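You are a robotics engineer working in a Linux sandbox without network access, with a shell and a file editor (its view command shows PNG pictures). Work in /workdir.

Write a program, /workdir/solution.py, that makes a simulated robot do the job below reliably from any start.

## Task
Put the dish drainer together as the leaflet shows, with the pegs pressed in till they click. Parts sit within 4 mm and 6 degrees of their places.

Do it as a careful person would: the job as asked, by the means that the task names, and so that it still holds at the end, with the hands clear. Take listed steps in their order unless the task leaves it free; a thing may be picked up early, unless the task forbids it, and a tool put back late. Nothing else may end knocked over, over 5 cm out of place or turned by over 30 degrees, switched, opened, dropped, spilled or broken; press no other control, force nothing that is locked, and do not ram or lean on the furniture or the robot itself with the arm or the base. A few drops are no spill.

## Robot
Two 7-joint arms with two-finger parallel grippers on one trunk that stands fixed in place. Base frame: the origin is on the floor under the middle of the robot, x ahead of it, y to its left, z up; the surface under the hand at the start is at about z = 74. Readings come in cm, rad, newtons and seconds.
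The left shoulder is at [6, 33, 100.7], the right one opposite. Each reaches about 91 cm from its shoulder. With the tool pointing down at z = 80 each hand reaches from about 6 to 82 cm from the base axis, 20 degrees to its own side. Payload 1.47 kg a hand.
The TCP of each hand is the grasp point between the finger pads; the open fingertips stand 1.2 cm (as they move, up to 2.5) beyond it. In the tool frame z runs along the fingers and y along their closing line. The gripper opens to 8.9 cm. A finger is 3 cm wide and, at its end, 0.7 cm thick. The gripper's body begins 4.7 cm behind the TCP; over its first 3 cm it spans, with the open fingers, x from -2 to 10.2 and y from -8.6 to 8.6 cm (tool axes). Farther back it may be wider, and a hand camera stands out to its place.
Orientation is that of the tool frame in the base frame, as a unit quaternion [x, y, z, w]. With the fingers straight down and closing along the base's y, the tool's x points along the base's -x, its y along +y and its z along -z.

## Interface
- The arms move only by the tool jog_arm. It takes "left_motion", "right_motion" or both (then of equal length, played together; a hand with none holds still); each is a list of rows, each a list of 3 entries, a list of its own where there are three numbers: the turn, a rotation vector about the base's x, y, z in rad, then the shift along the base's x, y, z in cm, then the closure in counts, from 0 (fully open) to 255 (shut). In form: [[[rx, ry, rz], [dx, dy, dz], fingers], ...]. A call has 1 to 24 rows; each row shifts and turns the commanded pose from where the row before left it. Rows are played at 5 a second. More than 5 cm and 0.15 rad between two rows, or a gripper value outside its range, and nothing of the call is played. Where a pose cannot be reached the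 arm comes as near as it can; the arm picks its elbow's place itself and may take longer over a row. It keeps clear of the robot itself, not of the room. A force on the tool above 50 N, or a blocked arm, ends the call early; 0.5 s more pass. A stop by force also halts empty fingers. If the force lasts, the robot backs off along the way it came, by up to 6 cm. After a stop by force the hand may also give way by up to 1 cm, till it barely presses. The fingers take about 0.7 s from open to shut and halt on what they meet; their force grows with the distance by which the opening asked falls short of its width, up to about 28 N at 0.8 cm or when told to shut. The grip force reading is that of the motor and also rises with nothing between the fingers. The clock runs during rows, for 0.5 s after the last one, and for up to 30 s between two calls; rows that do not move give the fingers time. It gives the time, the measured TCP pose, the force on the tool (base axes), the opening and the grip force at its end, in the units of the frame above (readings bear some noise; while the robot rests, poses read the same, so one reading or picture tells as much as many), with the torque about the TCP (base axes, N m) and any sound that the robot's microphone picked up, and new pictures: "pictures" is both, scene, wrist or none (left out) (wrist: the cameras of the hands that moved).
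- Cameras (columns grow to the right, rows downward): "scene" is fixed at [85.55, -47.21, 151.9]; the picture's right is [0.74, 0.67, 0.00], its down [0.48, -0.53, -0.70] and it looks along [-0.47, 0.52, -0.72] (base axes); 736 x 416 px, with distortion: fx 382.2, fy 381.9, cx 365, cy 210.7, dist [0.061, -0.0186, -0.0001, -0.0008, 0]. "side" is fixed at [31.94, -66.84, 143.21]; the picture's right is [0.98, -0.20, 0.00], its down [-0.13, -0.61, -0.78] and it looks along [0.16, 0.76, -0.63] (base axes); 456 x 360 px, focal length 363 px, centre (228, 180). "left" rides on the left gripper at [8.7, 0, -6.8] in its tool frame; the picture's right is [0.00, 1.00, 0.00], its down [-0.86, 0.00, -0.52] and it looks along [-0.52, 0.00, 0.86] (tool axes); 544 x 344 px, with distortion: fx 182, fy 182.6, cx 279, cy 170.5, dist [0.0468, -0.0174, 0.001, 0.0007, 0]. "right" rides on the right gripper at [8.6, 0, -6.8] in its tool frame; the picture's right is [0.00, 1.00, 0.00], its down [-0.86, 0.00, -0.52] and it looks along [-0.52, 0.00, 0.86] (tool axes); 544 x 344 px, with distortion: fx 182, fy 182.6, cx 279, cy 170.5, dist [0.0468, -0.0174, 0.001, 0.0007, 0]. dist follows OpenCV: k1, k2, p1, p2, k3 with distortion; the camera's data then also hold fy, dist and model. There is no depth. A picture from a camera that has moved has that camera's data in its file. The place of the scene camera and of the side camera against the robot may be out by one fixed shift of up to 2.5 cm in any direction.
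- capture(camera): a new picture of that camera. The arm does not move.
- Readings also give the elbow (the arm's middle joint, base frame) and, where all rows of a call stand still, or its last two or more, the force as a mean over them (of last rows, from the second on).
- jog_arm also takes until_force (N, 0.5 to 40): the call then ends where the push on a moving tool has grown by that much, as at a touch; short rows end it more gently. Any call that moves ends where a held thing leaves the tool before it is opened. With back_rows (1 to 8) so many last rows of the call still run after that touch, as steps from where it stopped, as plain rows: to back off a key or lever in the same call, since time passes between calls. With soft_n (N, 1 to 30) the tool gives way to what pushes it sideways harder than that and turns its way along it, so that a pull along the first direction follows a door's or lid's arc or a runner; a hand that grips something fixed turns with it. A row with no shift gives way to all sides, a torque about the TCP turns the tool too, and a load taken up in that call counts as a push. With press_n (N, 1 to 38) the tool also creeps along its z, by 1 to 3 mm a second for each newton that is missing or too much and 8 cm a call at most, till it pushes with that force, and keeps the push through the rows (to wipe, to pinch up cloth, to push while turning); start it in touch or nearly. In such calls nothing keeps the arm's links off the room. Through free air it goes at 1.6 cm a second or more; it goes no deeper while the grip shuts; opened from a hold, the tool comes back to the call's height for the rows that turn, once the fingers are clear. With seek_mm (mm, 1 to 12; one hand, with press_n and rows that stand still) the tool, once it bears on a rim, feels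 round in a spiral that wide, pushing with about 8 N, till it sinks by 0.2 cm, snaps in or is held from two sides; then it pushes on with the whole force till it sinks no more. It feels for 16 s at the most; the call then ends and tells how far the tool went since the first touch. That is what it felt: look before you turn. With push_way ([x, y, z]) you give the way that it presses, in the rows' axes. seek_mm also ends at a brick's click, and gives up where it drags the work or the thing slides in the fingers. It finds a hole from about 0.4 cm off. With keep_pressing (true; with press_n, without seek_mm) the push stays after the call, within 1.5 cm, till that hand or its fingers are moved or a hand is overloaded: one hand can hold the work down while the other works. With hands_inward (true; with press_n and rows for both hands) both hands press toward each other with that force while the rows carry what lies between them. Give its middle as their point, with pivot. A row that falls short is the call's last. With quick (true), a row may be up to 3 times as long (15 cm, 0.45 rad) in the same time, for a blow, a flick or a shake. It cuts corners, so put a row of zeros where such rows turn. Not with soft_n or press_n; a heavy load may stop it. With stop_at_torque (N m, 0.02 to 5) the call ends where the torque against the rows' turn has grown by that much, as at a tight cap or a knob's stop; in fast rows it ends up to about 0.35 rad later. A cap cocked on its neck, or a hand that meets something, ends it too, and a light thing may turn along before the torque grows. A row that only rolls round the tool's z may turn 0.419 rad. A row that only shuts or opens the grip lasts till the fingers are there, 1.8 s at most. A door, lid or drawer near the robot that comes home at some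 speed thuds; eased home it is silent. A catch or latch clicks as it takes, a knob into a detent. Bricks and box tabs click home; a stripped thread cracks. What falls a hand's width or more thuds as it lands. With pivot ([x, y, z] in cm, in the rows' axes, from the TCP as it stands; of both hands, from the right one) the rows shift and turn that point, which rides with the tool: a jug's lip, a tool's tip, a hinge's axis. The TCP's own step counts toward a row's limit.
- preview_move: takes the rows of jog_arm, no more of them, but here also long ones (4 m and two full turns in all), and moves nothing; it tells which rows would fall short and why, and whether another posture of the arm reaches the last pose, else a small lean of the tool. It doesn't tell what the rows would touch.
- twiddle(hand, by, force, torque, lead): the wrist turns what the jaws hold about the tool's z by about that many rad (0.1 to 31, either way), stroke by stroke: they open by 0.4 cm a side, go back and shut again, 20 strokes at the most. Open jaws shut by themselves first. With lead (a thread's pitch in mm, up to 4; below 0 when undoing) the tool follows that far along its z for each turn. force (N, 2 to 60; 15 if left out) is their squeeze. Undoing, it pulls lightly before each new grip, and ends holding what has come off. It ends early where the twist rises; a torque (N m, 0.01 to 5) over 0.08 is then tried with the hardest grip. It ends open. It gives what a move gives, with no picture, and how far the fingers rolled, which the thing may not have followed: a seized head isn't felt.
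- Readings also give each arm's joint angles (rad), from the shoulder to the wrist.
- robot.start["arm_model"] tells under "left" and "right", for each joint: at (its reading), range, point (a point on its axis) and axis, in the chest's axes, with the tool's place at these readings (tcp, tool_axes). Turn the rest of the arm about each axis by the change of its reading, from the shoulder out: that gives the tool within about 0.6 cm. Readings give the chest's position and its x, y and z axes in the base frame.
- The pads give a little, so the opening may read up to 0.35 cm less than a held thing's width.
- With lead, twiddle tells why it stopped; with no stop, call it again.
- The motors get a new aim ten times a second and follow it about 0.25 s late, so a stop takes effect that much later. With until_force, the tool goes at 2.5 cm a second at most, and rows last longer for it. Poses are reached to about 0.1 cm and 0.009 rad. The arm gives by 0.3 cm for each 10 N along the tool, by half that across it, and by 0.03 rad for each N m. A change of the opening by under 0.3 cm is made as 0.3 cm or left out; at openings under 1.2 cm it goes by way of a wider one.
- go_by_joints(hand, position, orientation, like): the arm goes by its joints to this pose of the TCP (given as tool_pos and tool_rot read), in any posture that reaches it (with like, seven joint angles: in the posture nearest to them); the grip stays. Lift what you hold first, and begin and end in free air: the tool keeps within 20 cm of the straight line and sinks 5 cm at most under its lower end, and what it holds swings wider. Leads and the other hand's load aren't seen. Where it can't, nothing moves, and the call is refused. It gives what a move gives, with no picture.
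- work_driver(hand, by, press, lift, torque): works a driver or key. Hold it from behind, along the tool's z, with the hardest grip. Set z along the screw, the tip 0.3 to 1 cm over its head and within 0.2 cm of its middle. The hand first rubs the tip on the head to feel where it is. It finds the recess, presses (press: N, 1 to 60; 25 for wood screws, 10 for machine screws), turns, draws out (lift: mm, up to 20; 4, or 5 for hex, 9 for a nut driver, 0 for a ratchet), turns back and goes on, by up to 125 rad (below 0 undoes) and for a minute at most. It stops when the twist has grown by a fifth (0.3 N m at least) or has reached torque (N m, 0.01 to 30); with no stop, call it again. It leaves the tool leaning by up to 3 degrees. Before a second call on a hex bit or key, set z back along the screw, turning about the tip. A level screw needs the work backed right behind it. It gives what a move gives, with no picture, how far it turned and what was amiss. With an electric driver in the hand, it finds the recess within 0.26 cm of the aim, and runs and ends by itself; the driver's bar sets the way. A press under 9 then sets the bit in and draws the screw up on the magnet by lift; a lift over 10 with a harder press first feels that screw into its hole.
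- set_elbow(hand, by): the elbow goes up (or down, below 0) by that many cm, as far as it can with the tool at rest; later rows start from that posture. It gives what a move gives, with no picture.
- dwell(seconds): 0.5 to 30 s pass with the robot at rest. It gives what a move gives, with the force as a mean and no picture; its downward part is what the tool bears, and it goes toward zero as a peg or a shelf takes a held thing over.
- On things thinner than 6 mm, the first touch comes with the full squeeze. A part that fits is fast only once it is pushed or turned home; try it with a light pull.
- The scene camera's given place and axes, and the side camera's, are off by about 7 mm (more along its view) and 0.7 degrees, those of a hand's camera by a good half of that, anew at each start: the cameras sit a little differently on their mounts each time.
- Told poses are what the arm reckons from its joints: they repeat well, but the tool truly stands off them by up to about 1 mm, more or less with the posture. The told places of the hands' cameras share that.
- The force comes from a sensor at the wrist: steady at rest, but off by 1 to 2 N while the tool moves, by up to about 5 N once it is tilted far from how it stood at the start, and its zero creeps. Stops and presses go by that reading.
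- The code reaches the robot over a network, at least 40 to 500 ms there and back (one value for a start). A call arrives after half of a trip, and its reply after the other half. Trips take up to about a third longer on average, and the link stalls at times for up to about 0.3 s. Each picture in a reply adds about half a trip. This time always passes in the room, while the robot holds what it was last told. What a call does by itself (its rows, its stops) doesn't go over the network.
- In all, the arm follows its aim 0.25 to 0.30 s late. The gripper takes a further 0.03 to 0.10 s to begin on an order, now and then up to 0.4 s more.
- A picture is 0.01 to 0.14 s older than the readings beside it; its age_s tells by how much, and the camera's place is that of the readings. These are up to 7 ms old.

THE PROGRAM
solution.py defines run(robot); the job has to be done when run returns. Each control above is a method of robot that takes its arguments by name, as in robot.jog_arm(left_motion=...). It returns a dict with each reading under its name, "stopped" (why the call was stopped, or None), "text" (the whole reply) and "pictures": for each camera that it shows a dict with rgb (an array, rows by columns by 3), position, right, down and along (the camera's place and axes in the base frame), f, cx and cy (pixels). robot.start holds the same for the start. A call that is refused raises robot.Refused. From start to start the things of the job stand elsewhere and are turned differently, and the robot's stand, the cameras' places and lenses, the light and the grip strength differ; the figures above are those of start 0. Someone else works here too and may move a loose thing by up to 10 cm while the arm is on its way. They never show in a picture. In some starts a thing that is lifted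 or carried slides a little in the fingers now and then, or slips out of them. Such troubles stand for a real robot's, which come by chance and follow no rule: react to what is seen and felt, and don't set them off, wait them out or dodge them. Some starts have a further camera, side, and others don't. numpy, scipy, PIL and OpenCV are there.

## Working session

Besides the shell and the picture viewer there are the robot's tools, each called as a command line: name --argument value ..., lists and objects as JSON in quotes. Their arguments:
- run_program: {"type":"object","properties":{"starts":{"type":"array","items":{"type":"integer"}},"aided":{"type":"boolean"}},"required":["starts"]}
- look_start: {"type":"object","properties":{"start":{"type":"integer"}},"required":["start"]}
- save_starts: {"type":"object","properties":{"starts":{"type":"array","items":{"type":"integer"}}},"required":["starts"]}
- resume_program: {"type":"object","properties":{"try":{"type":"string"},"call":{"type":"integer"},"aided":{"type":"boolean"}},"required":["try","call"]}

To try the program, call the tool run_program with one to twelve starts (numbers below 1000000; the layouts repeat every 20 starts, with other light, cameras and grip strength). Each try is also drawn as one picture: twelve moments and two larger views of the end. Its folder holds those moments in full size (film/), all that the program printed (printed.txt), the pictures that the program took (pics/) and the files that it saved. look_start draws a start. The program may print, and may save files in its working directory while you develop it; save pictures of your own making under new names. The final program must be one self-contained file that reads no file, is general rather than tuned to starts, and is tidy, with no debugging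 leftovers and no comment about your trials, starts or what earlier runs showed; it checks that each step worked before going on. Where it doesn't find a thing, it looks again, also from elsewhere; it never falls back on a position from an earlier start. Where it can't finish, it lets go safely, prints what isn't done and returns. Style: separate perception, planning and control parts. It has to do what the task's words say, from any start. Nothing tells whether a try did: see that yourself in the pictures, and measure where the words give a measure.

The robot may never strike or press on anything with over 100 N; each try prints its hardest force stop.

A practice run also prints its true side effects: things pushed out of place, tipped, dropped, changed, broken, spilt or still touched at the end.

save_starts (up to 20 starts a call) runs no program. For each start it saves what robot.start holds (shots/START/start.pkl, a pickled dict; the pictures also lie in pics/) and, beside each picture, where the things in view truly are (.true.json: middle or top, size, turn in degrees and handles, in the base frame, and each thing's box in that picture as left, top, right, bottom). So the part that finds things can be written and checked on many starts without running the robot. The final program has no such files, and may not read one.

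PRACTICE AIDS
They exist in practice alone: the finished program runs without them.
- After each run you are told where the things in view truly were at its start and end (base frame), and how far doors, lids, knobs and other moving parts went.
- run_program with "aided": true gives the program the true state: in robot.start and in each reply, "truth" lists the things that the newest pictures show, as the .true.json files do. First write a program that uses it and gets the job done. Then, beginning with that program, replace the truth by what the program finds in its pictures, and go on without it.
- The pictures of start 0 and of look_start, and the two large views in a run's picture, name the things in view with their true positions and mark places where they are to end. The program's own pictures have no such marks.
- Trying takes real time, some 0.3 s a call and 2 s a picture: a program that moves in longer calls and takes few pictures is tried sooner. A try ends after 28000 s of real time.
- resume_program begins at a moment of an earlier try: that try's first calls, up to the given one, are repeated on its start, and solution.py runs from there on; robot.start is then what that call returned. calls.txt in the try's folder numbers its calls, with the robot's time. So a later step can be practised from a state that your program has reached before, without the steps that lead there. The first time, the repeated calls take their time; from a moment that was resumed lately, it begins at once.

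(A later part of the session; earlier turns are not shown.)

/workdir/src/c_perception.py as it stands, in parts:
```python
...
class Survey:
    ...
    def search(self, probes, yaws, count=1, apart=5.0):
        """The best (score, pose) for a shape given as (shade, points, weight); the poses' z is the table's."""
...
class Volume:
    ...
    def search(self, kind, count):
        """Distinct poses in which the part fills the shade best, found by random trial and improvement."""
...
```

```bash
cd /workdir; cat src/d_plan.py | tail -n +361; grep -n "def find_in_cup" -A22 src/c_perception.py
```

```text
                continue
            for spare in (1.3, 0.9) if hold.width == WALL or by_the_edges(part, hold) else (2.4, 1.4, 0.9):
                opening = min(FULL_OPENING, hold.width + spare)
                room = clearance(self.world, obstacles, tool, opening, way)
                if room >= least and (hold.fitting or room_on_way(own, tool, opening, way) > 0.25):
                    for arm in arms:
                        cost = self.strain(arm, terrain, part.kind, part.pose, hold, self.leeway) + 0.3 * (arm.shoulder[1] * part.pose[1, 3] < 0)
                        if cost < math.inf:
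                            yield Transfer(arm, hold, opening, None, hold.cost + cost + max(0, 1 - room) + (spare < 1) + self.whim())
                    break

    def place(self, arm, terrain, obstacles, kind, target, hold, leeway=0.0):
        tool = target @ hold.tool_in_part
        room = min(clearance(self.world, obstacles, tool, hold.release, hold.way(target)),
                   clearance(self.world, obstacles, tool, hold.width))
        return self.strain(arm, terrain, kind, target, hold, leeway) + max(0, 0.8 - room) if room >= 0.3 - leeway else math.inf

    def unblocked(self, kind, targets, ignore=()):
        """The targets that no loose part is in the way of."""
        loose = self.world.part_cloud([*self.world.seated(), *ignore])
        return [target for target in targets if room_for(kind, target, loose) > 0.8]

    def best_target(self, arm, targets):
        """Of some poses, the one that the arm can best bring its load to as it holds it now, or None."""
        obstacles, terrain = self.world.obstacles(), Terrain(self.world)
        targets = self.unblocked(arm.load, targets)
        costs = [self.place(arm, terrain, obstacles, arm.load, target, arm.hold, MOST_LEEWAY) for target in targets]
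        return targets[np.argmin(costs)] if min(costs, default=math.inf) < math.inf else None

    def transfer(self, part, picks, targets, ignore=()):
        """The best of the picks that brings the part to one of the target poses, or None."""
        obstacles, terrain = self.world.obstacles([part, *ignore]), Terrain(self.world, [part, *ignore])
        targets, best = self.unblocked(part.kind, targets, [part, *ignore]), Transfer(None, None, 0, None, math.inf)
        for pick in picks if targets else ():
            if pick.hold.cost >= best.cost:
                break
            for target in targets if pick.cost < best.cost else ():
                cost = pick.cost + self.place(pick.arm, terrain, obstacles, part.kind, target, pick.hold)
                if cost < best.cost:
                    best = replace(pick, target=target, cost=cost)
        return best if best.arm else None

    def to_seat(self, part, seat, ignore=()):
        picks = self.picks(part, seat_holds(part.kind), ignore)
        return self.transfer(part, picks, alike(part.kind, self.world.base @ seat), ignore)

    def free_spots(self, kind, but=()):
        """Poses on the cup board where a part would stand free, the roomiest first."""
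        world = self.world
        obstacles = np.r_[world.obstacles(but), carry(world.base @ STEPS[0][1], box_skin((-3, 9), (-7, 7), (0, 9), 1.5))]
        obstacles = obstacles[obstacles[:, 2] > world.table + BOARD_TOP + 0.3]
        reach = norm(kind.size[:2]) / 2
        spots = []
        for x, y in grid(span(-BOARD_HALF[0] + reach, BOARD_HALF[0] - reach, 2), span(-BOARD_HALF[1] + reach, BOARD_HALF[1] - reach, 2)):
            pose = world.cup_board @ shift(x, y, BOARD_TOP)
            spots.append((norm(obstacles[:, :2] - pose[:2, 3], axis=1).min() - reach, pose))
        chosen = []
        for room, pose in sorted(spots, key=lambda spot: -spot[0]):
            if room > 1.0 and all(gap(pose, other) > 4.5 for other in chosen):
                chosen.append(pose)
        return chosen[:6]

    def any_picks(self, part, ignore=()):
        holds = sorted(self.holds_on(part) + (seat_holds(part.kind) if tilt_of(part.pose) < 30 else []), key=lambda hold: hold.cost)
        return self.picks(part, holds, ignore)

    def resting_poses(self, kind, pose, spot):
        """Poses on a free spot for a part that is in `pose` now: upright if it nearly is, else in the same attitude."""
        attitude = np.eye(4) if kind in (CUP, SPOUT) and tilt_of(pose) < 30 else frame(pose[:3, :3])
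        points = carry(attitude, kind.cloud)
        resting = shift(*-points.mean(axis=0)[:2], -points[:, 2].min()) @ attitude
        return [spot @ turn("z", angle) @ resting for angle in range(0, 360, 45)]

    def aside(self, part, then):
        """A Transfer of the part to a free spot, after which the plan `then()` can be made; or None."""
        old, picks = part.pose, list(itertools.islice(self.any_picks(part), 16))
        for spot in self.free_spots(part.kind, [part]) if picks else ():
            moves = []
            for target in self.resting_poses(part.kind, old, spot):
                move = self.transfer(part, picks, [target])
                if move:
                    part.pose = move.target
                    follow = then()
                    part.pose = old
                    moves += [(move.cost + 2 * follow.cost, move)] if follow else []
            if moves:
                return min(moves, key=lambda entry: entry[0])[1]
        return None

    def make_way(self, part, seat):
        """For a part that can't go to its seat: (part to set aside, its Transfer), or None."""
        others = [other for other in self.world.parts if other.seat is None and not other.in_holder and other is not part]
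        plan = self.to_other_hand if part.astray else self.to_seat

        def first_pick(ignore=()):
            return next(self.any_picks(part, ignore), None)

        options = [(other, lambda: plan(part, seat)) for other in others if plan(part, seat, [other])]
        if not part.in_holder and not part.astray:
            options.append((part, lambda: plan(part, seat)))
            if not first_pick():
                options += [(other, first_pick) for other in others if first_pick([other])]
            elif not plan(part, seat, others):
                options.append((part, lambda: plan(part, seat, others)))
        for moved, then in options:
            move = self.aside(moved, then)
            if move:
                return moved, move
        return None

    def slots(self, kind):
        """The poses in which a hoop or the divider can be put back on its board."""
        return [pose for kinds, slot in self.world.empty_holders() if kind in kinds and kind is not PEG for pose in alike(kind, slot)]

    def dig_out(self, part):
        """If fitted parts keep the hands from a fallen one: (the one that was fitted last, its Transfer back to its board). Else None."""
        fitted = [other for other in self.world.seated() if other.kind not in (SPOUT, PEG)]
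        if next(self.any_picks(part), None) or not next(self.any_picks(part, fitted), None):
            return None
        for other in (other for other in reversed(fitted) if other.kind is fitted[-1].kind):
            move = (self.aside(other, lambda: self.to_seat(other, other.seat)) if other.kind is CUP
                    else self.transfer(other, self.picks(other, seat_holds(other.kind)), self.slots(other.kind)))
            if move:
                return other, move
        return None

    def clear_base(self, kind):
        """The next move that gets a fallen part out of the base while a part of another kind is due, or None."""
        for part in self.world.parts:
            if part.astray and part.kind is not kind and np.all(abs(carry(inv(self.world.base), part.centre)[:2]) < BASE_HALF):
                move = self.aside(part, lambda: next(self.any_picks(part), None))
                return (part, move) if move else self.dig_out(part)
        return None

    def fitting_holds(self, arm, kind, seat, ignore=()):
        """Some of the cheapest holds with which the arm can put a part into the seat."""
        obstacles, terrain = self.world.obstacles(ignore), Terrain(self.world, ignore)
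        targets, found = self.unblocked(kind, alike(kind, self.world.base @ seat), ignore), []
        for hold in seat_holds(kind):
            costs = (self.place(arm, terrain, obstacles, kind, target, hold) for target in targets)
            cost = next((cost for cost in costs if cost < math.inf), None)
            if cost is not None:
                found.append(replace(hold, cost=hold.cost + cost))
            if len(found) == 24:
                break
        return found

    def meeting(self, giver, given, kind, holds):
        """The Transfer by which the other arm takes a part out of the giver's hand with one of the holds, or None."""
        taker, terrain, moves = giver.other, Terrain(self.world), []
        for hold, room in itertools.islice(open_beside(given, kind, holds), 5):
            costs = [(giver.strain(pose @ given.tool_in_part) + cost, pose) for pose, cost in meeting_poses(terrain, giver, given, hold, kind)]
            for cost, pose in costs:
                tool = pose @ hold.tool_in_part
                cost += taker.strain(tool) + taker.strain(tool @ shift(z=-HAND_OVER_WAY)) + self.whim() if cost < math.inf else 0
                moves.append(Transfer(taker, hold, min(FULL_OPENING, hold.width + 2.4), pose, cost + hold.cost + max(0, 1.5 - room)))
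        return min((move for move in moves if move.cost < math.inf), key=lambda move: move.cost, default=None)

    def hand_over(self, giver, given, kind, fitting):
        """The meeting after which the taker can fit the part; else one after which the giver can take it back and fit it.

        `fitting` gives each arm's fitting holds.
        """
        move = self.meeting(giver, given, kind, fitting[giver.other])
        if move is None and fitting[giver]:
            sides = np.r_[np.eye(3), -np.eye(3)]
            holds = [hold for down in sides[sides @ given.tool_in_part[:3, 2] < 0.4] for hold in any_holds(kind, down) if hold.head_on and hold.cost < 4]
            holds = (hold for hold, _ in open_beside(given, kind, sorted(holds, key=lambda hold: hold.cost))
                     if next(open_beside(hold, kind, fitting[giver]), None))
            move = self.meeting(giver, given, kind, holds)
            return move and replace(move, cost=move.cost + 3)
        return move

    def to_other_hand(self, part, seat, ignore=()):
        """The best pick after which the part can get to its seat by way of the other hand, or None."""
        fitting = {arm: self.fitting_holds(arm, part.kind, seat, [part, *ignore]) for arm in self.arms.values()}
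        picks = list(itertools.islice(self.any_picks(part, ignore), 60)) if any(fitting.values()) else []
        picks.sort(key=lambda pick: pick.cost + 3 * (next(open_beside(pick.hold, part.kind, fitting[pick.arm.other]), None) is None))
        moves = (replace(pick, cost=pick.cost + meeting.cost) for pick in picks[:12]
                 for meeting in [self.hand_over(pick.arm, pick.hold, part.kind, fitting)] if meeting)
        return min(itertools.islice(moves, 4), key=lambda move: move.cost, default=None)

    def next_move(self, kind, seat):
        """The part to take up next for the seat, and its Transfer; that has a target only if the part is just set aside.

        Parts that have fallen come first. None if nothing helps.
        """
        parts = self.world.loose(kind)
        fallen, standing = [part for part in parts if part.astray], [part for part in parts if not part.astray]

        def onward(plan):
            return lambda part: (move := plan(part, seat)) and (part, replace(move, target=None))

        for group, plan in (([kind], self.clear_base), (fallen, onward(self.to_seat)), (fallen, onward(self.to_other_hand)), (fallen, self.dig_out),
                            (standing, onward(self.to_seat)), (parts, lambda part: self.make_way(part, seat)), (standing, onward(self.to_other_hand))):
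            moves = [move for move in map(plan, group) if move]
            if moves:
                return min(moves, key=lambda move: move[1].cost)
        return None

    def resting_place(self, arm):
        """A pose on a free spot where the arm can put its load down, or None."""
        pose = arm.pose @ arm.held
        slot = self.best_target(arm, self.slots(arm.load)) if arm.hold.fitting else None
        if slot is not None:
            return slot
        return self.best_target(arm, [target for spot in self.free_spots(arm.load) for target in self.resting_poses(arm.load, pose, spot)])

    def way_out(self, part, hold):
        """The shift by which a part in the fingers gets out from under other parts, so that it can be lifted."""
        others, obstacles = self.world.part_cloud([part]), cKDTree(self.world.obstacles([part]))
        points, tool = carry(part.pose, part.kind.cloud), part.pose @ hold.tool_in_part

        def covered(step):
            rise = (points + step)[:, None] + span(1, PARTS_HEIGHT, 0.4)[:, None] * UP
            return distances(others, rise.reshape(-1, 3)).min() < 0.4

        if not covered(np.zeros(3)):
            return np.zeros(3)
        steps = [length * unit(ray + rise * UP) for length in range(2, 14) for rise in (0.15, 0.4, 0.8) for ray in ring(1, 0, 24)]
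        for step in steps:
            touches = sum((obstacles.query(points + share * step)[0] < 0.3).sum() for share in span(1 / norm(step), 1, 0.5 / norm(step)))
            if not touches and not covered(step) and room_on_way(obstacles.data, tool, hold.width, unit(step), norm(step)) > 0.2:
                return step
        return np.zeros(3)


HAND_OVER_WAY = 13.0


def open_beside(given, kind, holds, least=0.5):
    """(hold, room) for those of the holds that a second hand can take while the first keeps the hold `given`."""
    giver = carry(given.tool_in_part, hand_cloud(given.release))
    for hold in holds:
        tool, opening = hold.tool_in_part, min(FULL_OPENING, hold.width + 2.4)
        if tool[:3, 2] @ given.tool_in_part[:3, 2] < 0.45:
            room = room_on_way(giver, tool, opening, -tool[:3, 2], 6)
            if room > least and (hold.fitting or room_on_way(kind.cloud, tool, opening, -tool[:3, 2], 6) > 0.4):
                yield hold, room


def meeting_poses(terrain, giver, given, taken, kind):
    """(pose, cost) for a part between the two hands, each pointing at it from its own side."""
    a, b = given.tool_in_part[:3, 2], taken.tool_in_part[:3, 2]
    across = unit(a - b)
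    down = unit(a + b + 1e-3 * np.cross(across, (0.5, 0.6, 0.7)))
    axes = np.c_[np.cross(across * giver.side, down), -across * giver.side, -down]
    middle = (given.point + taken.point) / 2
    body = np.r_[kind.cloud[::3], carry(given.tool_in_part, hand_body(given.width)), carry(taken.tool_in_part, hand_body(taken.width)),
                 carry(taken.tool_in_part @ shift(z=-HAND_OVER_WAY), WRIST_SWEEP)]
    for pitch, roll, yaw in itertools.product(range(-90, 91, 30) if a @ b < -0.8 else (0, -30, -60), (0, 25, -25), (0, 25, -25)):
        pose = shift(46, 0, terrain.ceiling + 3) @ turn("z", yaw) @ turn("x", roll) @ turn("y", pitch) @ frame(axes.T) @ shift(*-middle)
        yield terrain.hover(pose, body), (abs(roll) + abs(yaw)) / 80 + abs(pitch) / 200


def viewpoint(arm, terrain, body, target, distance, side, slant):
    """A reachable tool pose from which the camera sees the target from about that side, or None."""
    for off in (slant, slant - 12, slant + 12, slant - 24, slant - 36, slant - 48):
        for extra in (0, 3, 6, 10):
            tool = looking_at(target, distance + extra, arm.bearing(target) + side, off)
            if terrain.lift(tool, body) == 0:
                if arm.strain(tool) < 0.8:
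                    return tool
                break
    return None


def viewpoints(arm, terrain, body, targets, distance, count, slants, sides=range(-135, 136, 15)):
    """Up to `count` viewpoints on well spread sides; they take turns at the targets and the slants."""
    sides = [side for side in sides if viewpoint(arm, terrain, body, targets[0], distance, side, slants[0]) is not None]
    picks = sorted(set(np.rint(np.linspace(0, len(sides) - 1, count)).astype(int))) if sides else []
    poses = [viewpoint(arm, terrain, body, targets[n % len(targets)], distance, sides[k], slants[n % len(slants)])
             for n, k in enumerate(picks)]
    return [pose for pose in poses if pose is not None]


def view_of_base(arm, terrain, body, base, tool):
    """A pose, turned like `tool` and as near the base's best view as the arm gets, from which to measure the base."""
    sight = (tool @ turn("y", VIEW_AIM - CAMERA_LEAN))[:3, 2]
    best = carry(base, (0, 0, BASE_RIM)) - 23 * sight - carry(tool, CAMERA_IN_TOOL)
    for share in (0.7, 0.4, 0):
        pose = terrain.hover(shift(*(share * best[:2]), max(best[2], 3)) @ tool, body)
        if arm.strain(pose) < math.inf:
            return pose
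    return terrain.hover(tool, body)


def showing_height(kind):
    """How high over its seat a part is held to be measured; a low hoop has to show above the tall ones."""
    return 8.0 if kind is LOW_HOOP else kind.entry + 1.5


def taking_views(taker, giver, terrain, pose, hold):
    """Poses from which the taker looks at the part at `pose` in the giver's hand; the last is where it sets out to take it."""
    busy = np.r_[giver.figure(giver.joints, giver.opening), carry(pose, giver.load.cloud)]
    tool = pose @ hold.tool_in_part
    swung = [tool @ turn(axis, angle) @ shift(z=-HAND_OVER_WAY) for axis, angle in (("x", 28), ("y", 20), ("x", -28), ("y", -20))]
    usable = [view for view in swung if taker.strain(view) < 2 and terrain.lift(view, taker.body) == 0
              and room_on_way(busy, view, FULL_OPENING, UP, 0) >= 2]
    return usable[:3] + [tool @ shift(z=-HAND_OVER_WAY)]


def watching(watcher, terrain, worker, point):
    """A pose from which the watcher sees what the worker holds at `point` along the closing line, clear of the worker; or None."""
    busy, body = worker.figure(worker.joints, worker.opening), watcher.body
    closing, options = worker.pose[:3, 1], []
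    for azimuth, off, distance in itertools.product(range(0, 360, 20), (55, 40, -40, -55), (27, 33)):
        tool = looking_at(point, distance, azimuth, off)
        squareness = abs(unit(carry(tool, CAMERA_IN_TOOL) - point) @ closing)
        if squareness > 0.35 and terrain.lift(tool, body) == 0:
            options.append((watcher.strain(tool) + 3 * (1 - squareness) + distance / 15, tool))
    for cost, tool in sorted(options, key=lambda option: option[0]):
        if cost == math.inf:
            break
        way = [watcher.solve(pose) for pose in watcher.path(watcher.pose, watcher.joints, tool)[::-2]]
        if all(joints is None or distances(watcher.figure(joints, watcher.opening), busy).min() > 6 for joints in way):
            return tool
    return None


def gripped(hold, seen):
    """The hold as it is once the pads have centred the part, seen at `seen` in the tool frame, and turned it square to themselves."""
    planned = inv(hold.tool_in_part)
    matrix = rotation((0, rotvec(seen @ inv(planned))[1], 0)) @ planned[:3, :3]
    return replace(hold, tool_in_part=inv(frame(matrix, carry(seen, hold.point) * (1, 0, 1) - matrix @ hold.point)))
590:def find_in_cup(views, cup, cloud):
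591-    """The divider where it stands or leans in the cup, in the groove or beside it: a Fit, or None."""
592-    feet_and_tops = [(0, 0)] + [(side * foot, side * top) for side in (1, -1) for foot in (0.7, 2.4, 4.1) for top in (0.7, 2.4, 4.1)]
593-    fits = [fit_part(views, DIVIDER, cup @ shift(foot, 0, 0.42) @ turn("y", math.degrees(math.atan2(top - foot, 9))) @ turn("z", 90),
594-                     shift(z=9), (0.06, 0.01, 0.05, 0.1, 0.5, 0.1), (0.9, 0.5, 0.25), cloud) for foot, top in feet_and_tops]
595-    best = max(fits, key=lambda fit: fit.matched * fit.share ** 3)
596-    dbg(' in cup', best.matched, best.sought, carry(inv(cup) @ best.pose, [(0, 0, 0), (0, 0, 9)]).ravel())  #DBG
597-    return best if best.share > 0.75 and best.matched > 50 else None
598-
599-
600-class Volume:
601-    """From 0 to 1, how much some views agree on a shade, throughout the space over a piece of the table."""
602-    STEP = 0.3
603-
604-    def __init__(self, views, world, shade, centre, radius):
605-        self.low = np.r_[centre[:2] - radius, world.table - 0.6]
606-        shape = np.ceil(np.array([2 * radius, 2 * radius, PARTS_HEIGHT + 2]) / self.STEP).astype(int)
607-        self.cells = (self.low + self.STEP * np.moveaxis(np.indices(shape), 0, -1)).reshape(-1, 3)
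608-        votes, voters = np.zeros((2, len(self.cells)))
609-        for view in views:
610-            u, v = np.clip(np.rint(view.project(self.cells)), 0, np.array(view.free.shape[::-1]) - 1).astype(int).T
611-            votes += (view.shade(shade) * view.free)[v, u]
612-            voters += view.free[v, u]
```

```bash
cd /workdir/dev; cat hooks.py | head -150; cat lg.sh; cat ed.py
```

```text
import pickle,traceback,io
np.set_printoptions(precision=2,suppress=True,linewidth=220)
D=dict(tag='',step='',shots=[],truth=[],all={},calls=0,t=0,log=[],echo=False,early=[])
def dbg(*a):
    s=' '.join(str(round(float(x),3) if isinstance(x,(float,np.floating)) else x) for x in a); D['log'].append(s)
    if D['echo']: print(s)
def tag(t): D['tag']=t
def dbg_call(link,control,arguments):
    D['calls']+=1; r=link.readings; D['t']=r['time']
    for h in ('left','right'):
        if r[h+'_elbow'][2]<112 and (h+'_motion' in arguments or arguments.get('hand')==h): dbg('  ELBOW',D['calls'],D['tag'],control,h,r[h+'_elbow'],r[h+'_joint angles'])
    for h in ('left','right'):
        j=r[h+'_joint angles']; fl=bool(max(abs(j[2]),abs(j[4]))>1.8)
        if fl!=D.get('fl'+h,False): D['fl'+h]=fl; dbg('  FLIP',fl,D['calls'],D['tag'],control,h,r[h+'_tool_pos'],D.get('j'+h),j)
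        D['j'+h]=j
    if r.get('heard'): dbg('  HEARD',r['heard'],'call',D['calls'],D['tag'])
    if r['stopped'] and 'as much as was asked' not in r['stopped']: dbg('  STOP',D['calls'],D['tag'],r['stopped'][:230],r['left_opening'],r['right_opening'],r['left_tool_pos'],r['right_tool_pos'])
def snap():
    w=D.get('world')
    return w and dict(base=w.base,hoop_board=w.hoop_board,cup_board=w.cup_board,leaflet=w.leaflet,parts=[(p.kind.name,p.pose,p.seat,p.in_holder) for p in w.parts])
def dbg_shot(arm,p):
    D['calls']+=1; q={k:v for k,v in p.items() if k!='rgb'}; q['png']=cv2.imencode('.png',p['rgb'])[1].tobytes()
    D['shots'].append(dict(tag=D['step']+D['tag'],hand=arm.hand,pic=q,truth=D['truth'],tool=arm.pose,opening=arm.opening,held=arm.held if arm.load else None,kind=arm.load and arm.load.name,call=D['calls'],world=snap(),mount=arm.camera.mount.copy(),tab=arm.camera.table.copy(),drop=D.get('drop')))
    if D['tag'] in('over','calib','board','rebase','search'): D['early'].extend(D['truth'])
    for t in D['truth']:
        if t['name'] not in KN or t['name'] in('cutlery cup','drain spout'):
            o=D['all'].get(t['name']); c=np.array(t.get('centre') or t.get('top') or [0,0,0])
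            if o is not None and norm(o[0]-c)>0.8 and not (arm.load and KN.get(t['name'],[0])[0] is arm.load) and not o[1]: dbg('  MOVED',t['name'],o[0],c,t.get('yaw'),t.get('tilt'),D['step']+D['tag'],'call',D['calls'])
            D['all'][t['name']]=(c,bool(arm.load and KN.get(t['name'],[0])[0] is arm.load))
def true_of(kind,pose):
    c=[t for t in D['truth'] if t['name'] in KN and KN[t['name']][0] is kind]; mid=carry(pose,kind.middle)
    return min(c,key=lambda t:norm(np.array(t['centre'])-mid)) if c else None
def brief(kind,pose):
    t=true_of(kind,pose)
    if t is None: return 'T-'
    d=np.array(t['centre'])-carry(pose,kind.middle); per=360 if kind is SPOUT else 180
    return f"T d={(d@pose[:3,:3]).round(2)} yaw={0 if kind is PEG else (t['yaw']+KN[t['name']][1]-yaw_of(pose)+per/2)%per-per/2:.1f} tilt={t.get('tilt')}/{tilt_of(pose):.1f}"+(' BAD' if norm(d)>0.35 else '')
def dbg_base(pose):
    for t in D['truth']:
        if t['name']=='drainer base': return f"T d={((np.array(t['centre'][:2])-pose[:2,3])@pose[:2,:2]).round(2)} yaw={(t['yaw']-yaw_of(pose)+180)%360-180:.1f}"
    return ''
def dbg_world(w):
    D['world']=w
    D['truth']=D['early'][::-1]; D['early']=[]; dbg('WORLD t',D['t'],len(w.parts),'base',dbg_base(w.base))
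    for p in w.parts:
        if p.seat is None: dbg('  ',p.kind.name,p.pose[:3,3],brief(p.kind,p.pose))
    if D['truth'] and w.leaflet is not None:
        t=world_from(D['truth']).leaflet; dbg('   leaflet',None if t is None else (inv(t)@w.leaflet)[:2,3])
def dbg_part(s,part,fit): dbg(s,D['tag'],fit.matched,fit.sought,carry(inv(part.pose)@fit.pose,part.kind.middle)-part.kind.middle,brief(part.kind,fit.pose))
def dbg_fits(held,k,*fits):
    D['fits']=' '.join(f"| {f.matched}/{f.sought} {carry(inv(held)@f.pose,k.middle)-k.middle} {np.degrees(rotvec(inv(held)@f.pose))[:2].round(1)}" for f in fits)
def dbg_hand(giver,plan):
    dbg('== hand over to',plan.arm.hand,f"cost {plan.cost:.1f} fitting {plan.hold.fitting} w {plan.hold.width} at {plan.hold.point} leans {180-tilt_of(plan.target@giver.hold.tool_in_part):.0f} {180-tilt_of(plan.target@plan.hold.tool_in_part):.0f} call {D['calls']}")
def dbg_held(arm,fit):
    dbg(' held',D['tag'],round(arm.opening,2),'prior',brief(arm.load,arm.pose@arm.held),D.pop('fits',f'{fit.matched}/{fit.sought}'),'->',brief(arm.load,arm.pose@fit.pose))
def dbg_step(job,part,plan):
    D['step']=f"{len(job.world.seated())}{part.kind.name[:3]}_"
    dbg('==',D['step'],plan.arm.hand,f"cost {plan.cost:.1f} lean {180-tilt_of(part.pose@plan.hold.tool_in_part):.0f} w {plan.hold.width} at {plan.hold.point} fitting {plan.hold.fitting} aside {plan.target is not None} t {D['t']} call {D['calls']}")
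def dbg_in(arm,target,what):
    dbg(' in',np.array(what),(inv(target)@arm.pose@arm.held)[:3,3],'call',D['calls'])
def dbg_trouble(job,trouble): dbg('TROUBLE',D['step']+D['tag'],trouble,'call',D['calls']); D['step']+='R'
class Spy:
    def __init__(s,r): s.r=r; s.start=r.start; s.Refused=r.Refused
    def __getattr__(s,n): return getattr(s.r,n)
    def capture(s,**k):
        r=s.r.capture(**k); D['truth']=r.get('truth') or []; return r
_run=run
def run(robot):
    try: _run(Spy(robot))
    except Exception: dbg(traceback.format_exc()); raise
    finally:
        dbg('END t',D['t'],'calls',D['calls'],'pics',len(D['shots']))
        pickle.dump(D['shots'],open('shots.pkl','wb')); open('log.txt','w').write('\n'.join(D['log'])+'\n')
#!/bin/bash
# usage: lg.sh RUN START  -- condensed log
cut -c1-${W:-200} /workdir/runs/$(printf %03d $1)_start$2/log.txt | grep -E "${3:-==|TROUBLE|STOP|HEARD|MOVED|BAD|STUCK|UNSEAT|short|END|WORLD|anyhow|offered|floor|way out|Error|line}"
def sub(s,a,b,n=1):
    assert s.count(a)>=1,a
    return s.replace(a,b) if n==0 else s.replace(a,b,n)
def between(s,a,b,new):
    i=s.index(a); j=s.index(b,i) if b else len(s); return s[:i]+new+s[j:]
class F:
    def __init__(s,n): s.p=[p for p in __import__('glob').glob('/workdir/src/*.py')+__import__('glob').glob('/workdir/dev/hooks.py') if p.split('/')[-1].startswith(n)][0]; s.t=open(s.p).read()
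    def sub(s,a,b,n=1): s.t=sub(s.t,a,b,n); return s
    def between(s,a,b,new): s.t=between(s.t,a,b,new); return s
    def __enter__(s): return s
    def __exit__(s,e,*a):
        if e is None: open(s.p,'w').write(s.t)
```

```bash
cd /workdir/dev; ls ../runs | tail -15; W=200 ./lg.sh 030 16 '' | grep -n -i -E "== |  in |stands|trouble|slip" | sed -n 1,200p | grep -n -A40 -i "cup" | head -70
```

```text
027_start21
027_start28
027_start47
028_start47
029_start47
030_start10
030_start11
030_start12
030_start13
030_start14
030_start15
030_start16
030_start17
030_start18
030_start19cut: /workdir/runs/024_start16/log.txt: No such file or directory
```

```bash
cd /workdir/dev; W=200 ./lg.sh 30 16 '==| in |stands|TROUBLE' | grep -A30 "== 7cup" | head -60; echo; for s in 10 11 12 13 14 15 18 19; do echo "--$s"; W=140 ./lg.sh 30 $s '==| in |stands' | sed -n '/== 7cup/,/== 9peg/p' | grep -v "^==" ; done
```

```text
== 7cup_ right cost 0.0 lean 8 w 5.6 at [0.  0.  7.8] fitting True aside False t 538.1 call 350
 in [0 0] [0.13 0.05 1.3 ] call 390
 in seek [ 0.17 -0.13  0.82] call 391
 in push [ 0.09 -0.09  0.53] call 392
 stands cup out 46 109 [-0.34 -0.12  0.24] T-
 stands cup again 147 216 [-0.36 -0.05  0.4 ] T-
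== 8div_ right cost 0.0 lean 0 w 0.3 at [ 0.   0.  10.3] fitting True aside False t 646.9 call 410
 in [0 0] [ 0.01 -0.07  6.83] call 446
 in on [-0.   -0.15  4.13] call 447
 in push [ 0.1  -0.47  0.34] call 449
 stands divider out 31 40 [ 0.06 -0.23 -0.02] T-
== 9peg_ right cost 0.0 lean 0 w 1.25 at [0.  0.  9.7] fitting True aside False t 716.4 call 453
 in [0 0] [0.   0.05 0.93] call 478
 in push [0.   0.14 0.44] call 479
 in 16 [ 0.02  0.22 -0.1 ] call 480
 stands peg out 73 80 [ 0.01  0.1  -0.04] T-
== 10peg_ right cost 0.0 lean 0 w 1.25 at [0.  0.  9.7] fitting True aside False t 765.3 call 484
 in [0 0] [0.08 0.05 0.97] call 508
 in push [0.07 0.1  0.43] call 509
 in 16 [ 0.06  0.22 -0.09] call 510
 stands peg out 73 80 [-0.01  0.12 -0.07] T-
== 11peg_ right cost 0.0 lean 0 w 1.25 at [0.  0.  9.7] fitting True aside False t 807.4 call 514
 in [0 0] [-0.02  0.07  1.02] call 538
 in push [-0.    0.17  0.44] call 539
 in 16 [-0.03  0.19 -0.04] call 540
 stands peg out 80 85 [-0.09  0.12 -0.14] T-
 stands spout end 168 235 [-0.06 -0.03 -0.15] T-
 stands tall hoop end 127 148 [0.03 0.02 0.1 ] T-
 stands tall hoop end 109 145 [-0.02  0.04  0.1 ] T-
 stands tall hoop end 113 147 [0.03 0.02 0.13] T-
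 stands tall hoop end 137 175 [-0.02  0.    0.09] T-

--10
 in [0 0] [-0.01  0.03  1.59] call 470
  STOP 471 near stopped in row 2 (right hand): it sank and bears again, or is held from two sides; the commanded pose is now the measured on
 in seek [ 0.   -0.1   0.13] call 471
 stands cup out 89 101 [0.05 0.04 0.19] T-
 in [0 0] [-0.02  0.04  6.86] call 518
 in on [0.02 0.03 0.09] call 519
 stands divider out 57 57 [0.   0.09 0.02] T-
--11
 in [0 0] [-0.1  -0.01  1.33] call 490
  STOP 491 near stopped in row 2 (right hand): it sank and bears again, or is held from two sides; the commanded pose is now the measured on
 in seek [ 0.14 -0.01 -0.04] call 491
 stands cup out 86 108 [ 0.07 -0.01 -0.12] T-
 in [0 0] [-0.03  0.03  6.78] call 535
 in on [-0.02  0.04 -0.03] call 536
 stands divider out 51 52 [-0.12  0.01  0.09] T-
--12
 in [0 0] [-0.06 -0.01  0.15] call 592
 stands cup out 85 109 [ 0.    0.03 -0.03] T-
 in [0 0] [0.   0.01 6.96] call 631
 in on [0.01 0.04 0.21] call 632
 in push [0.01 0.05 0.2 ] call 633
 stands divider out 58 58 [ 0.05 -0.03  0.1 ] T-
--13
 in [0 0] [-0.06 -0.04  1.44] call 469
  STOP 470 near stopped in row 2 (right hand): it sank and bears again, or is held from two sides; the commanded pose is now the measured on
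 in seek [-0.15  0.36  0.03] call 470
 stands cup out 88 109 [-0.1   0.2   0.09] T-
 in [0 0] [0.   0.03 6.85] call 510
 in on [0.01 0.05 0.21] call 511
 in push [-0.04  0.08  0.21] call 512
 stands divider out 83 83 [-0.03  0.03 -0.14] T-
--14
 in [0 0] [-0.07  0.05  1.38] call 453
  STOP 454 near stopped in row 2 (right hand): it sank and bears again, or is held from two sides; the commanded pose is now the measured on
 in seek [0.37 0.21 0.15] call 454
 stands cup out 87 105 [0.17 0.11 0.02] T-
 in [0 0] [-0.02  0.04  7.81] call 492
 in on [ 0.   -0.01  0.07] call 493
 stands divider out 57 58 [-0.1   0.04  0.1 ] T-
--15
 in [0 0] [-0.01 -0.05  0.08] call 437
 stands cup out 86 109 [ 0.03 -0.03 -0.11] T-
 in [0 0] [ 0.02 -0.04  6.96] call 483
 in on [-0.    0.01 -0.09] call 484
 stands divider out 48 49 [0.06 0.05 0.07] T-
--18
 in [0 0] [0.04 0.05 1.37] call 491
  STOP 492 near stopped in row 2 (right hand): it sank and bears again, or is held from two sides; the commanded pose is now the measured on
 in seek [-0.   -0.23  0.02] call 492
 stands cup out 76 108 [ 0.01 -0.13  0.03] T-
 in [0 0] [0.05 0.03 6.88] call 537
 in on [ 0.05  0.05 -0.12] call 538
 stands divider out 71 72 [-0.09 -0.02 -0.06] T-
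--19
 in [0 0] [ 0.03 -0.01  1.33] call 377
 in seek [-0.19 -0.3   0.62] call 378
 in push [-0.24 -0.24  0.56] call 379
 in [0.15 0.  ] [-0.03  0.21  1.51] call 386
 in [-0.15  0.  ] [ 0.01 -0.09  0.1 ] call 397
 stands cup out 82 101 [ 0.17 -0.11 -0.01] T-
 in [0 0] [ 0.03 -0.02  6.81] call 441
 in on [ 0.05 -0.02  0.07] call 442
 stands divider out 59 59 [-0.07  0.02  0.07] T-
```

```bash
cd /workdir/dev; for f in exp4.py exp5.py exp6.py off.py; do echo "## $f"; cat $f; done; tail -5 ../runs/030_start15/calls.txt;  W=200 ./lg.sh 30 15 '==|stands|TROUBLE|straighten' | head -60
```

```text
## exp4.py
def _survey(robot):
    job=Job(robot)
    try: job.lookout.survey(); print(len(job.world.parts), [k.name for k in job.lookout.missing()])
    except Trouble as t: print('TROUBLE',t)
_run=_survey
## exp5.py

def run(robot):
    job=Job(robot); D['echo']=True
    arm=job.arms['left']
    dbg(arm.joints,arm.pose[:3,3])
    job.lookout.go(arm,shift(50,10,112)@tool_down(0))
    dbg(arm.joints,arm.pose[:3,3])
    job.lookout.park(arm)
    dbg(arm.joints,arm.pose[:3,3])
## exp6.py

def run(robot):
    job=Job(robot); D['echo']=True
    arm=job.arms['right']; home=arm.pose
    def truth():
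        arm.look(); t=[t for t in D['truth'] if 'divider' in t['name']][0]; return np.array(t['centre']),t['yaw'],t['tilt']
    c0,y0,_=truth(); dbg(c0,y0,home[:3,3],arm.opening)
    def close(op,rows=1):
        goal=int(np.clip(round(SHUT*(1-op/FULL_OPENING)),0,SHUT))
        for k in np.linspace(arm.closure,goal,rows+1)[1:]:
            arm.closure=int(k); arm.wait()
    home=shift(*((c0-home[:3,3])*(1,1,0)))@shift(*(home[:3,0]*1.5))@home
    for spare,short,extra in [(2.4,.3,0),(1.2,.3,0),(1.2,.3,.3),(2.4,.5,0),(1.2,.5,0),(2.4,.2,0),(2.4,.8,0),(2.4,.3,.3),(.8,.3,0),(2.4,4,0),(2.4,4,.4)]:
        c,y,_=truth()
        goal=shift(*c[:2],0)@turn('z',(y-y0+90)%180-90)@shift(*-c0[:2],0)@home
        arm.open_to(4.76+spare); arm.settle(raised(goal,.5))
        arm.feel_down(2.0,step=.1); z=arm.pose[2,3]; f0=arm.reading('contact_force')
        if extra: arm.slide(-extra*UP)
        close(4.76-short); o=arm.opening; f=arm.reading('contact_force'); g=arm.reading('gripper_force')
        if o<4.7: dbg(spare,short,extra,'MISS',z,o,f0,f,g)
        else:
            arm.slide(3*UP,.7); c1=truth(); o1=arm.opening
            arm.slide((0,4,0)); arm.slide((0,-4,0)); c2=truth()
            dbg(spare,short,extra,z,o,f0,f,g,'lift',o1,round(arm.pose[2,3]-z-(c1[0][2]-75.05),2),c1[2],round(c2[0][2]-c1[0][2],2))
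            arm.feel_down(3.2,step=.3)
        arm.open_to(7.2); arm.slide((home[2,3]+1-arm.pose[2,3])*UP)
## off.py
import sys,time; sys.path.insert(0,'/workdir/dev')
from sh import *
exec(''.join(open('/workdir/'+f).read() for f in ['src/a_geom.py','src/b_kit.py','src/c_perception.py','src/d_plan.py','src/e_control.py','src/f_job.py','dev/truthworld.py','dev/hooks.py']))
np.set_printoptions(precision=3,suppress=True,linewidth=200)
D['echo']=True
CAM={'left':Camera(),'right':Camera()}
def view(s):
    v=View(s['pic'],s['tool'],s['opening'],CAM[s['hand']]); v.s=s; return v
def setup(sh):
    B={}
    for h in CAM:
        CAM[h]=Camera(); learn_table([view(s) for s in sh if s['tag']=='over' and s['hand']==h],74)
        vs=[view(s) for s in sh if s['tag']=='calib' and s['hand']==h]; B[h]=calibrate(vs,tbase(vs[0].s))
    return B
def show(v,marks,pose,size=150,sc=3):
    u=v.project(carry(pose,marks.points)) if len(marks.points) else v.project(pose[:3,3][None]); im=draw(v,u,(255,0,0),sc=sc); draw(v,marks.pixels,(0,255,255),im,sc)
    c=((u.min(0)+u.max(0))/2*sc).astype(int); return cv2.getRectSubPix(im,(size*sc,size*sc),(float(c[0]),float(c[1])))
def tbase(s):
    t=[t for t in s['truth'] if t['name']=='drainer base'][0]; return upright(*t['centre'][:2],74,t['yaw'])
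def draw(v,pts,col,im=None,sc=3,box=None):
    if im is None: im=cv2.resize(v.s['pic']['rgb'],None,fx=sc,fy=sc,interpolation=cv2.INTER_CUBIC)
    for u in pts:
        if np.isfinite(u).all() and abs(u).max()<5000: cv2.circle(im,(int((u[0]+0.5)*sc*4),int((u[1]+0.5)*sc*4)),4,col,-1,cv2.LINE_AA,2)
    return im
def old(run):
    out=[]
    for s in pickle.load(open(f'/workdir/runs/{run:03d}_start0/shots.pkl','rb')):
        h=s['cam']; r=s['read']; out.append(dict(tag=s['tag'],hand=h,pic=s['pic'],truth=s['truth'],tool=frame(Rotation.from_quat(r[h+'_tool_rot']).as_matrix(),r[h+'_tool_pos']),opening=r[h+'_opening']))
    return out

KINDS={k.name:k for k,_ in STEPS}
def view2(s):
    if 'rgb' not in s['pic']: s['pic']['rgb']=cv2.imdecode(np.frombuffer(s['pic']['png'],np.uint8),1)
    v=View(s['pic'],s['tool'],s['opening'],Camera(s['mount'],np.r_[HUE_AXES@s['tab'][:2],s['tab'][2]] if 'cast' in s else s['tab'],True)); v.s=s; return v
def world_of(s):
    d=dict(s['world']); d['parts']=[Part(KINDS[n],p,seat,h) for n,p,seat,h in d['parts']]; return World(unknown=0,**d)
608 1089.0 s jog_arm
609 1089.3 s capture
610 1094.2 s jog_arm
611 1097.7 s jog_arm
612 1099.9 s jog_arm
== 0spo_ right cost 1.2 lean 13 w 3.4 at [0.3 0.  1.3] fitting True aside False t 162.0 call 86
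 stands spout out 105 135 [ 0.04 -0.07 -0.28] T-
== 1tal_ left cost 0.2 lean 22 w 0.6 at [0.  0.  9.5] fitting True aside False t 301.8 call 172
 stands tall hoop out 40 51 [ 0.01 -0.09 -0.33] T-
== 2tal_ left cost 0.2 lean 22 w 0.6 at [0.  0.  9.5] fitting True aside False t 365.8 call 204
 stands tall hoop out 21 22 [-0.01 -0.    0.  ] T-
== 3tal_ left cost 0.2 lean 22 w 0.6 at [0.  0.  9.5] fitting True aside False t 417.5 call 228
 stands tall hoop out 27 31 [-0.03 -0.06  0.11] T-
== 4tal_ left cost 0.2 lean 22 w 0.6 at [0.  0.  9.5] fitting True aside False t 465.7 call 257
 stands tall hoop out 46 58 [-0.07  0.03  0.35] T-
== 5low_ left cost 0.4 lean 22 w 0.6 at [0.  0.  6.1] fitting True aside False t 549.2 call 311
 stands low hoop out 30 32 [-0.08 -0.04 -0.01] T-
== 6low_ left cost 0.6 lean 22 w 0.6 at [0.  0.  6.1] fitting True aside False t 618.1 call 350
 stands low hoop out 25 26 [-0.06 -0.02  0.06] T-
== 7cup_ right cost 0.0 lean 0 w 5.6 at [0.  0.  7.8] fitting True aside False t 692.5 call 390
 stands cup out 86 109 [ 0.03 -0.03 -0.11] T-
== 8div_ right cost 0.0 lean 0 w 0.3 at [ 0.   0.  10.3] fitting True aside False t 783.0 call 441
 stands divider out 48 49 [0.06 0.05 0.07] T-
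== 9peg_ right cost 0.3 lean 10 w 1.25 at [0.  0.  9.7] fitting True aside False t 867.6 call 488
 stands peg out 63 71 [-0.   -0.02 -0.21] T-
== 10peg_ right cost 0.0 lean 0 w 1.25 at [0.  0.  9.7] fitting True aside False t 938.7 call 522
 stands peg out 73 75 [0.01 0.08 0.01] T-
== 11peg_ right cost 0.0 lean 0 w 1.25 at [0.  0.  9.7] fitting True aside False t 995.6 call 555
 stands peg out 74 78 [-0.05  0.11 -0.21] T-
 stands spout end 160 234 [-0.    0.14 -0.31] T-
 stands tall hoop end 133 154 [ 0.02 -0.36 -0.13] T-
 stands tall hoop end 118 145 [ 0.06 -0.03 -0.05] T-
 stands tall hoop end 123 151 [ 0.05 -0.08 -0.02] T-
 stands tall hoop end 137 164 [-0.08 -0.05 -0.09] T-
 stands low hoop end 75 83 [-0.08 -0.06 -0.2 ] T-
 stands low hoop end 83 101 [-0.01 -0.05 -0.07] T-
 stands cup end 196 260 [ 0.01 -0.04 -0.13] T-
 stands divider end 87 94 [ 0.13 -0.08  0.13] T-
 stands peg end 214 220 [0.1  0.08 0.01] T-
 stands peg end 196 206 [ 0.08  0.01 -0.03] T-
 stands peg end 169 192 [ 0.16  0.04 -0.09] T-
```

```bash
cd /workdir/runs; grep -h -B2 -A2 "== straighten" 02[0-9]*/log.txt 030*/log.txt | grep -E "straighten|stands" | cut -c1-130 | head -70; echo; grep -H "stands .* hoop end" 02[0-9]*/log.txt 030*/log.txt | python3 -c "
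import sys,re,numpy as np
v=[]
for l in sys.stdin:
    m=re.search(r'\[(.*?)\]',l); a=np.array(m.group(1).split(),float); v.append(a)
    if abs(a[1])>0.17: print(l[:150].strip())
print(len(v))"
```

```text
 stands low hoop out 27 28 [0.01 0.18 0.01] T d=[ 0.19 -0.01  0.01] yaw=0.5 tilt=3/2.1
== straighten -0.1
 stands low hoop out 27 32 [ 0.02  0.04 -0.14] T d=[ 0.18 -0.08  0.16] yaw=0.7 tilt=0/0.6
 stands low hoop out 22 27 [ 0.11 -0.18 -0.2 ] T d=[-0.12  0.03  0.22] yaw=0.2 tilt=4/2.4
== straighten 0.1
 stands low hoop out 29 33 [ 0.04  0.   -0.08] T d=[-0.15 -0.06  0.1 ] yaw=-0.0 tilt=0/0.3
 stands tall hoop out 60 72 [-0.04  0.25 -0.12] T d=[-0.07  0.04  0.14] yaw=-0.4 tilt=3/2.8
== straighten -0.1
 stands tall hoop out 65 71 [-0.03  0.25 -0.09] T d=[-0.08  0.03  0.12] yaw=-0.3 tilt=3/3.3
== straighten -0.2
 stands tall hoop out 63 74 [-0.05  0.   -0.07] T d=[-0.07 -0.03  0.09] yaw=-0.1 tilt=0/0.6
 stands tall hoop out 42 48 [ 0.03 -0.2  -0.05] T d=[-0.06 -0.    0.07] yaw=-0.4 tilt=2/2.1
== straighten 0.1
 stands tall hoop out 52 59 [-0.03  0.    0.1 ] T d=[-0.   -0.01 -0.08] yaw=-0.5 tilt=0/1.3
 stands tall hoop out 57 63 [-0.01  0.16 -0.01] T d=[-0.05 -0.07  0.03] yaw=0.3 tilt=2/2.1
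== straighten -0.1
 stands tall hoop out 57 65 [ 0.02 -0.01 -0.06] T d=[-0.12 -0.12  0.08] yaw=-0.6 tilt=0/0.0
 stands tall hoop out 51 61 [-0.01  0.26 -0.09] T d=[-0.03 -0.05  0.11] yaw=-0.6 tilt=2/2.4
== straighten -0.1
 stands tall hoop out 43 53 [ 0.03  0.08 -0.08] T d=[-0.04 -0.09  0.09] yaw=0.5 tilt=0/0.8
 stands tall hoop out 57 67 [-0.01  0.25  0.1 ] T d=[ 0.02  0.09 -0.07] yaw=-0.1 tilt=4/2.4
== straighten -0.1
 stands tall hoop out 44 51 [-0.05  0.05 -0.03] T d=[ 0.04 -0.02  0.05] yaw=-0.1 tilt=0/0.3
 stands tall hoop out 44 57 [-0.04 -0.18  0.03] T d=[ 0.07  0.06 -0.02] yaw=-0.5 tilt=2/1.9
== straighten 0.1
 stands tall hoop out 35 49 [-0.02 -0.02  0.07] T d=[ 0.06  0.1  -0.06] yaw=-0.4 tilt=0/0.6
 stands tall hoop out 27 31 [-0.03  0.28  0.09] T d=[-0.04 -0.08 -0.08] yaw=0.2 tilt=4/2.9
== straighten -0.1
 stands tall hoop out 32 33 [-0.04  0.34 -0.01] T d=[-0.03 -0.05  0.02] yaw=0.1 tilt=5/4.0
== straighten -0.2
 stands tall hoop out 26 28 [-0.02 -0.   -0.1 ] T d=[ 0.03 -0.1   0.12] yaw=0.1 tilt=0/0.4
 stands tall hoop out 45 57 [0.07 0.26 0.01] T d=[-0.05  0.1   0.02] yaw=-0.9 tilt=3/2.9
== straighten -0.1
 stands tall hoop out 54 70 [ 0.08  0.39 -0.07] T d=[-0.16  0.    0.09] yaw=-0.7 tilt=4/4.5
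== straighten -0.2
 stands tall hoop out 32 53 [-0.07 -0.1  -0.11] T d=[ 0.02 -0.04  0.13] yaw=-0.7 tilt=3/2.1
== straighten -0.13
 stands tall hoop out 37 52 [ 0.02 -0.1  -0.17] T d=[-0.04  0.06  0.19] yaw=-0.4 tilt=2/1.7
== straighten -0.06
 stands tall hoop out 42 52 [ 0.04  0.03 -0.12] T d=[-0.13  0.05  0.14] yaw=-0.5 tilt=0/0.5
 stands tall hoop out 49 62 [-0.03 -0.17 -0.04] T d=[-0.08 -0.11  0.06] yaw=0.4 tilt=2/2.4
== straighten 0.1
 stands tall hoop out 55 68 [-0.02  0.01 -0.07] T d=[-0.15 -0.07  0.1 ] yaw=0.6 tilt=0/0.7
 stands tall hoop out 66 77 [ 0.01  0.22 -0.12] T d=[-0.15 -0.12  0.13] yaw=0.3 tilt=3/3.0
== straighten -0.1
 stands tall hoop out 63 74 [-0.04 -0.2  -0.08] T d=[-0.11 -0.09  0.1 ] yaw=0.6 tilt=2/2.0
== straighten 0.0
 stands tall hoop out 62 76 [ 0.01  0.22 -0.13] T d=[-0.15 -0.12  0.15] yaw=0.4 tilt=3/2.5
== straighten -0.07
 stands tall hoop out 65 77 [-0.04 -0.02 -0.09] T d=[-0.05 -0.09  0.11] yaw=0.9 tilt=0/0.2
 stands low hoop out 41 48 [-0.04  0.17 -0.06] T d=[-0.15 -0.07  0.07] yaw=0.4 tilt=4/2.0
== straighten -0.1
 stands low hoop out 39 45 [-0.04 -0.04 -0.06] T d=[-0.1  -0.08  0.08] yaw=0.7 tilt=0/1.0
 stands tall hoop out 56 70 [-0.08  0.21 -0.01] T d=[-0.14 -0.05  0.03] yaw=0.6 tilt=3/2.0
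== straighten -0.1
 stands tall hoop out 59 70 [-0.06 -0.01 -0.02] T d=[-0.1  -0.05  0.04] yaw=0.5 tilt=0/1.1
 stands tall hoop out 55 63 [ 0.06 -0.28 -0.19] T d=[-0.1   0.02  0.21] yaw=0.5 tilt=3/3.2
== straighten 0.1
 stands tall hoop out 40 47 [ 0.1  -0.09 -0.09] T d=[-0.09  0.05  0.11] yaw=0.7 tilt=0/1.3
 stands tall hoop out 55 66 [-0.03  0.19 -0.09] T d=[0.09 0.02 0.11] yaw=0.2 tilt=2/1.8
== straighten -0.1
 stands tall hoop out 61 72 [-0.05  0.29 -0.09] T d=[0.07 0.01 0.11] yaw=0.0 tilt=4/3.1
== straighten -0.2
 stands tall hoop out 55 72 [-0.04  0.01 -0.03] T d=[ 0.07 -0.01  0.05] yaw=0.0 tilt=0/0.3
 stands tall hoop out 63 70 [-0.02  0.16 -0.06] T d=[-0.01  0.05  0.08] yaw=0.1 tilt=2/2.1
== straighten -0.1
 stands tall hoop out 54 65 [-0.01 -0.05 -0.06] T d=[-0.06  0.04  0.08] yaw=0.5 tilt=0/0.5
 stands tall hoop out 51 61 [-0.05  0.28 -0.07] T d=[-0.04 -0.    0.09] yaw=-0.1 tilt=4/3.4
== straighten -0.1
 stands tall hoop out 58 68 [ 0.03 -0.04 -0.06] T d=[-0.12  0.01  0.08] yaw=0.4 tilt=0/0.2

022_start23/log.txt: stands low hoop end 96 105 [-0.02 -0.18 -0.08] T d=[0.12 0.12 0.1 ] yaw=0.3 tilt=4/3.5
025_start22/log.txt: stands tall hoop end 132 145 [ 0.03  0.18 -0.01] T d=[-0.09  0.02  0.03] yaw=-0.2 tilt=2/1.8
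027_start47/log.txt: stands tall hoop end 141 160 [ 0.01  0.36 -0.08] T d=[ 0.09 -0.08  0.1 ] yaw=-0.2 tilt=5/4.1
027_start47/log.txt: stands tall hoop end 148 164 [ 0.03  0.33 -0.04] T d=[-0.12 -0.02  0.05] yaw=-0.2 tilt=5/4.5
029_start47/log.txt: stands tall hoop end 141 161 [ 0.02  0.34 -0.03] T d=[ 0.05 -0.06  0.05] yaw=-0.1 tilt=5/4.0
030_start15/log.txt: stands tall hoop end 133 154 [ 0.02 -0.36 -0.13] T-
168
```

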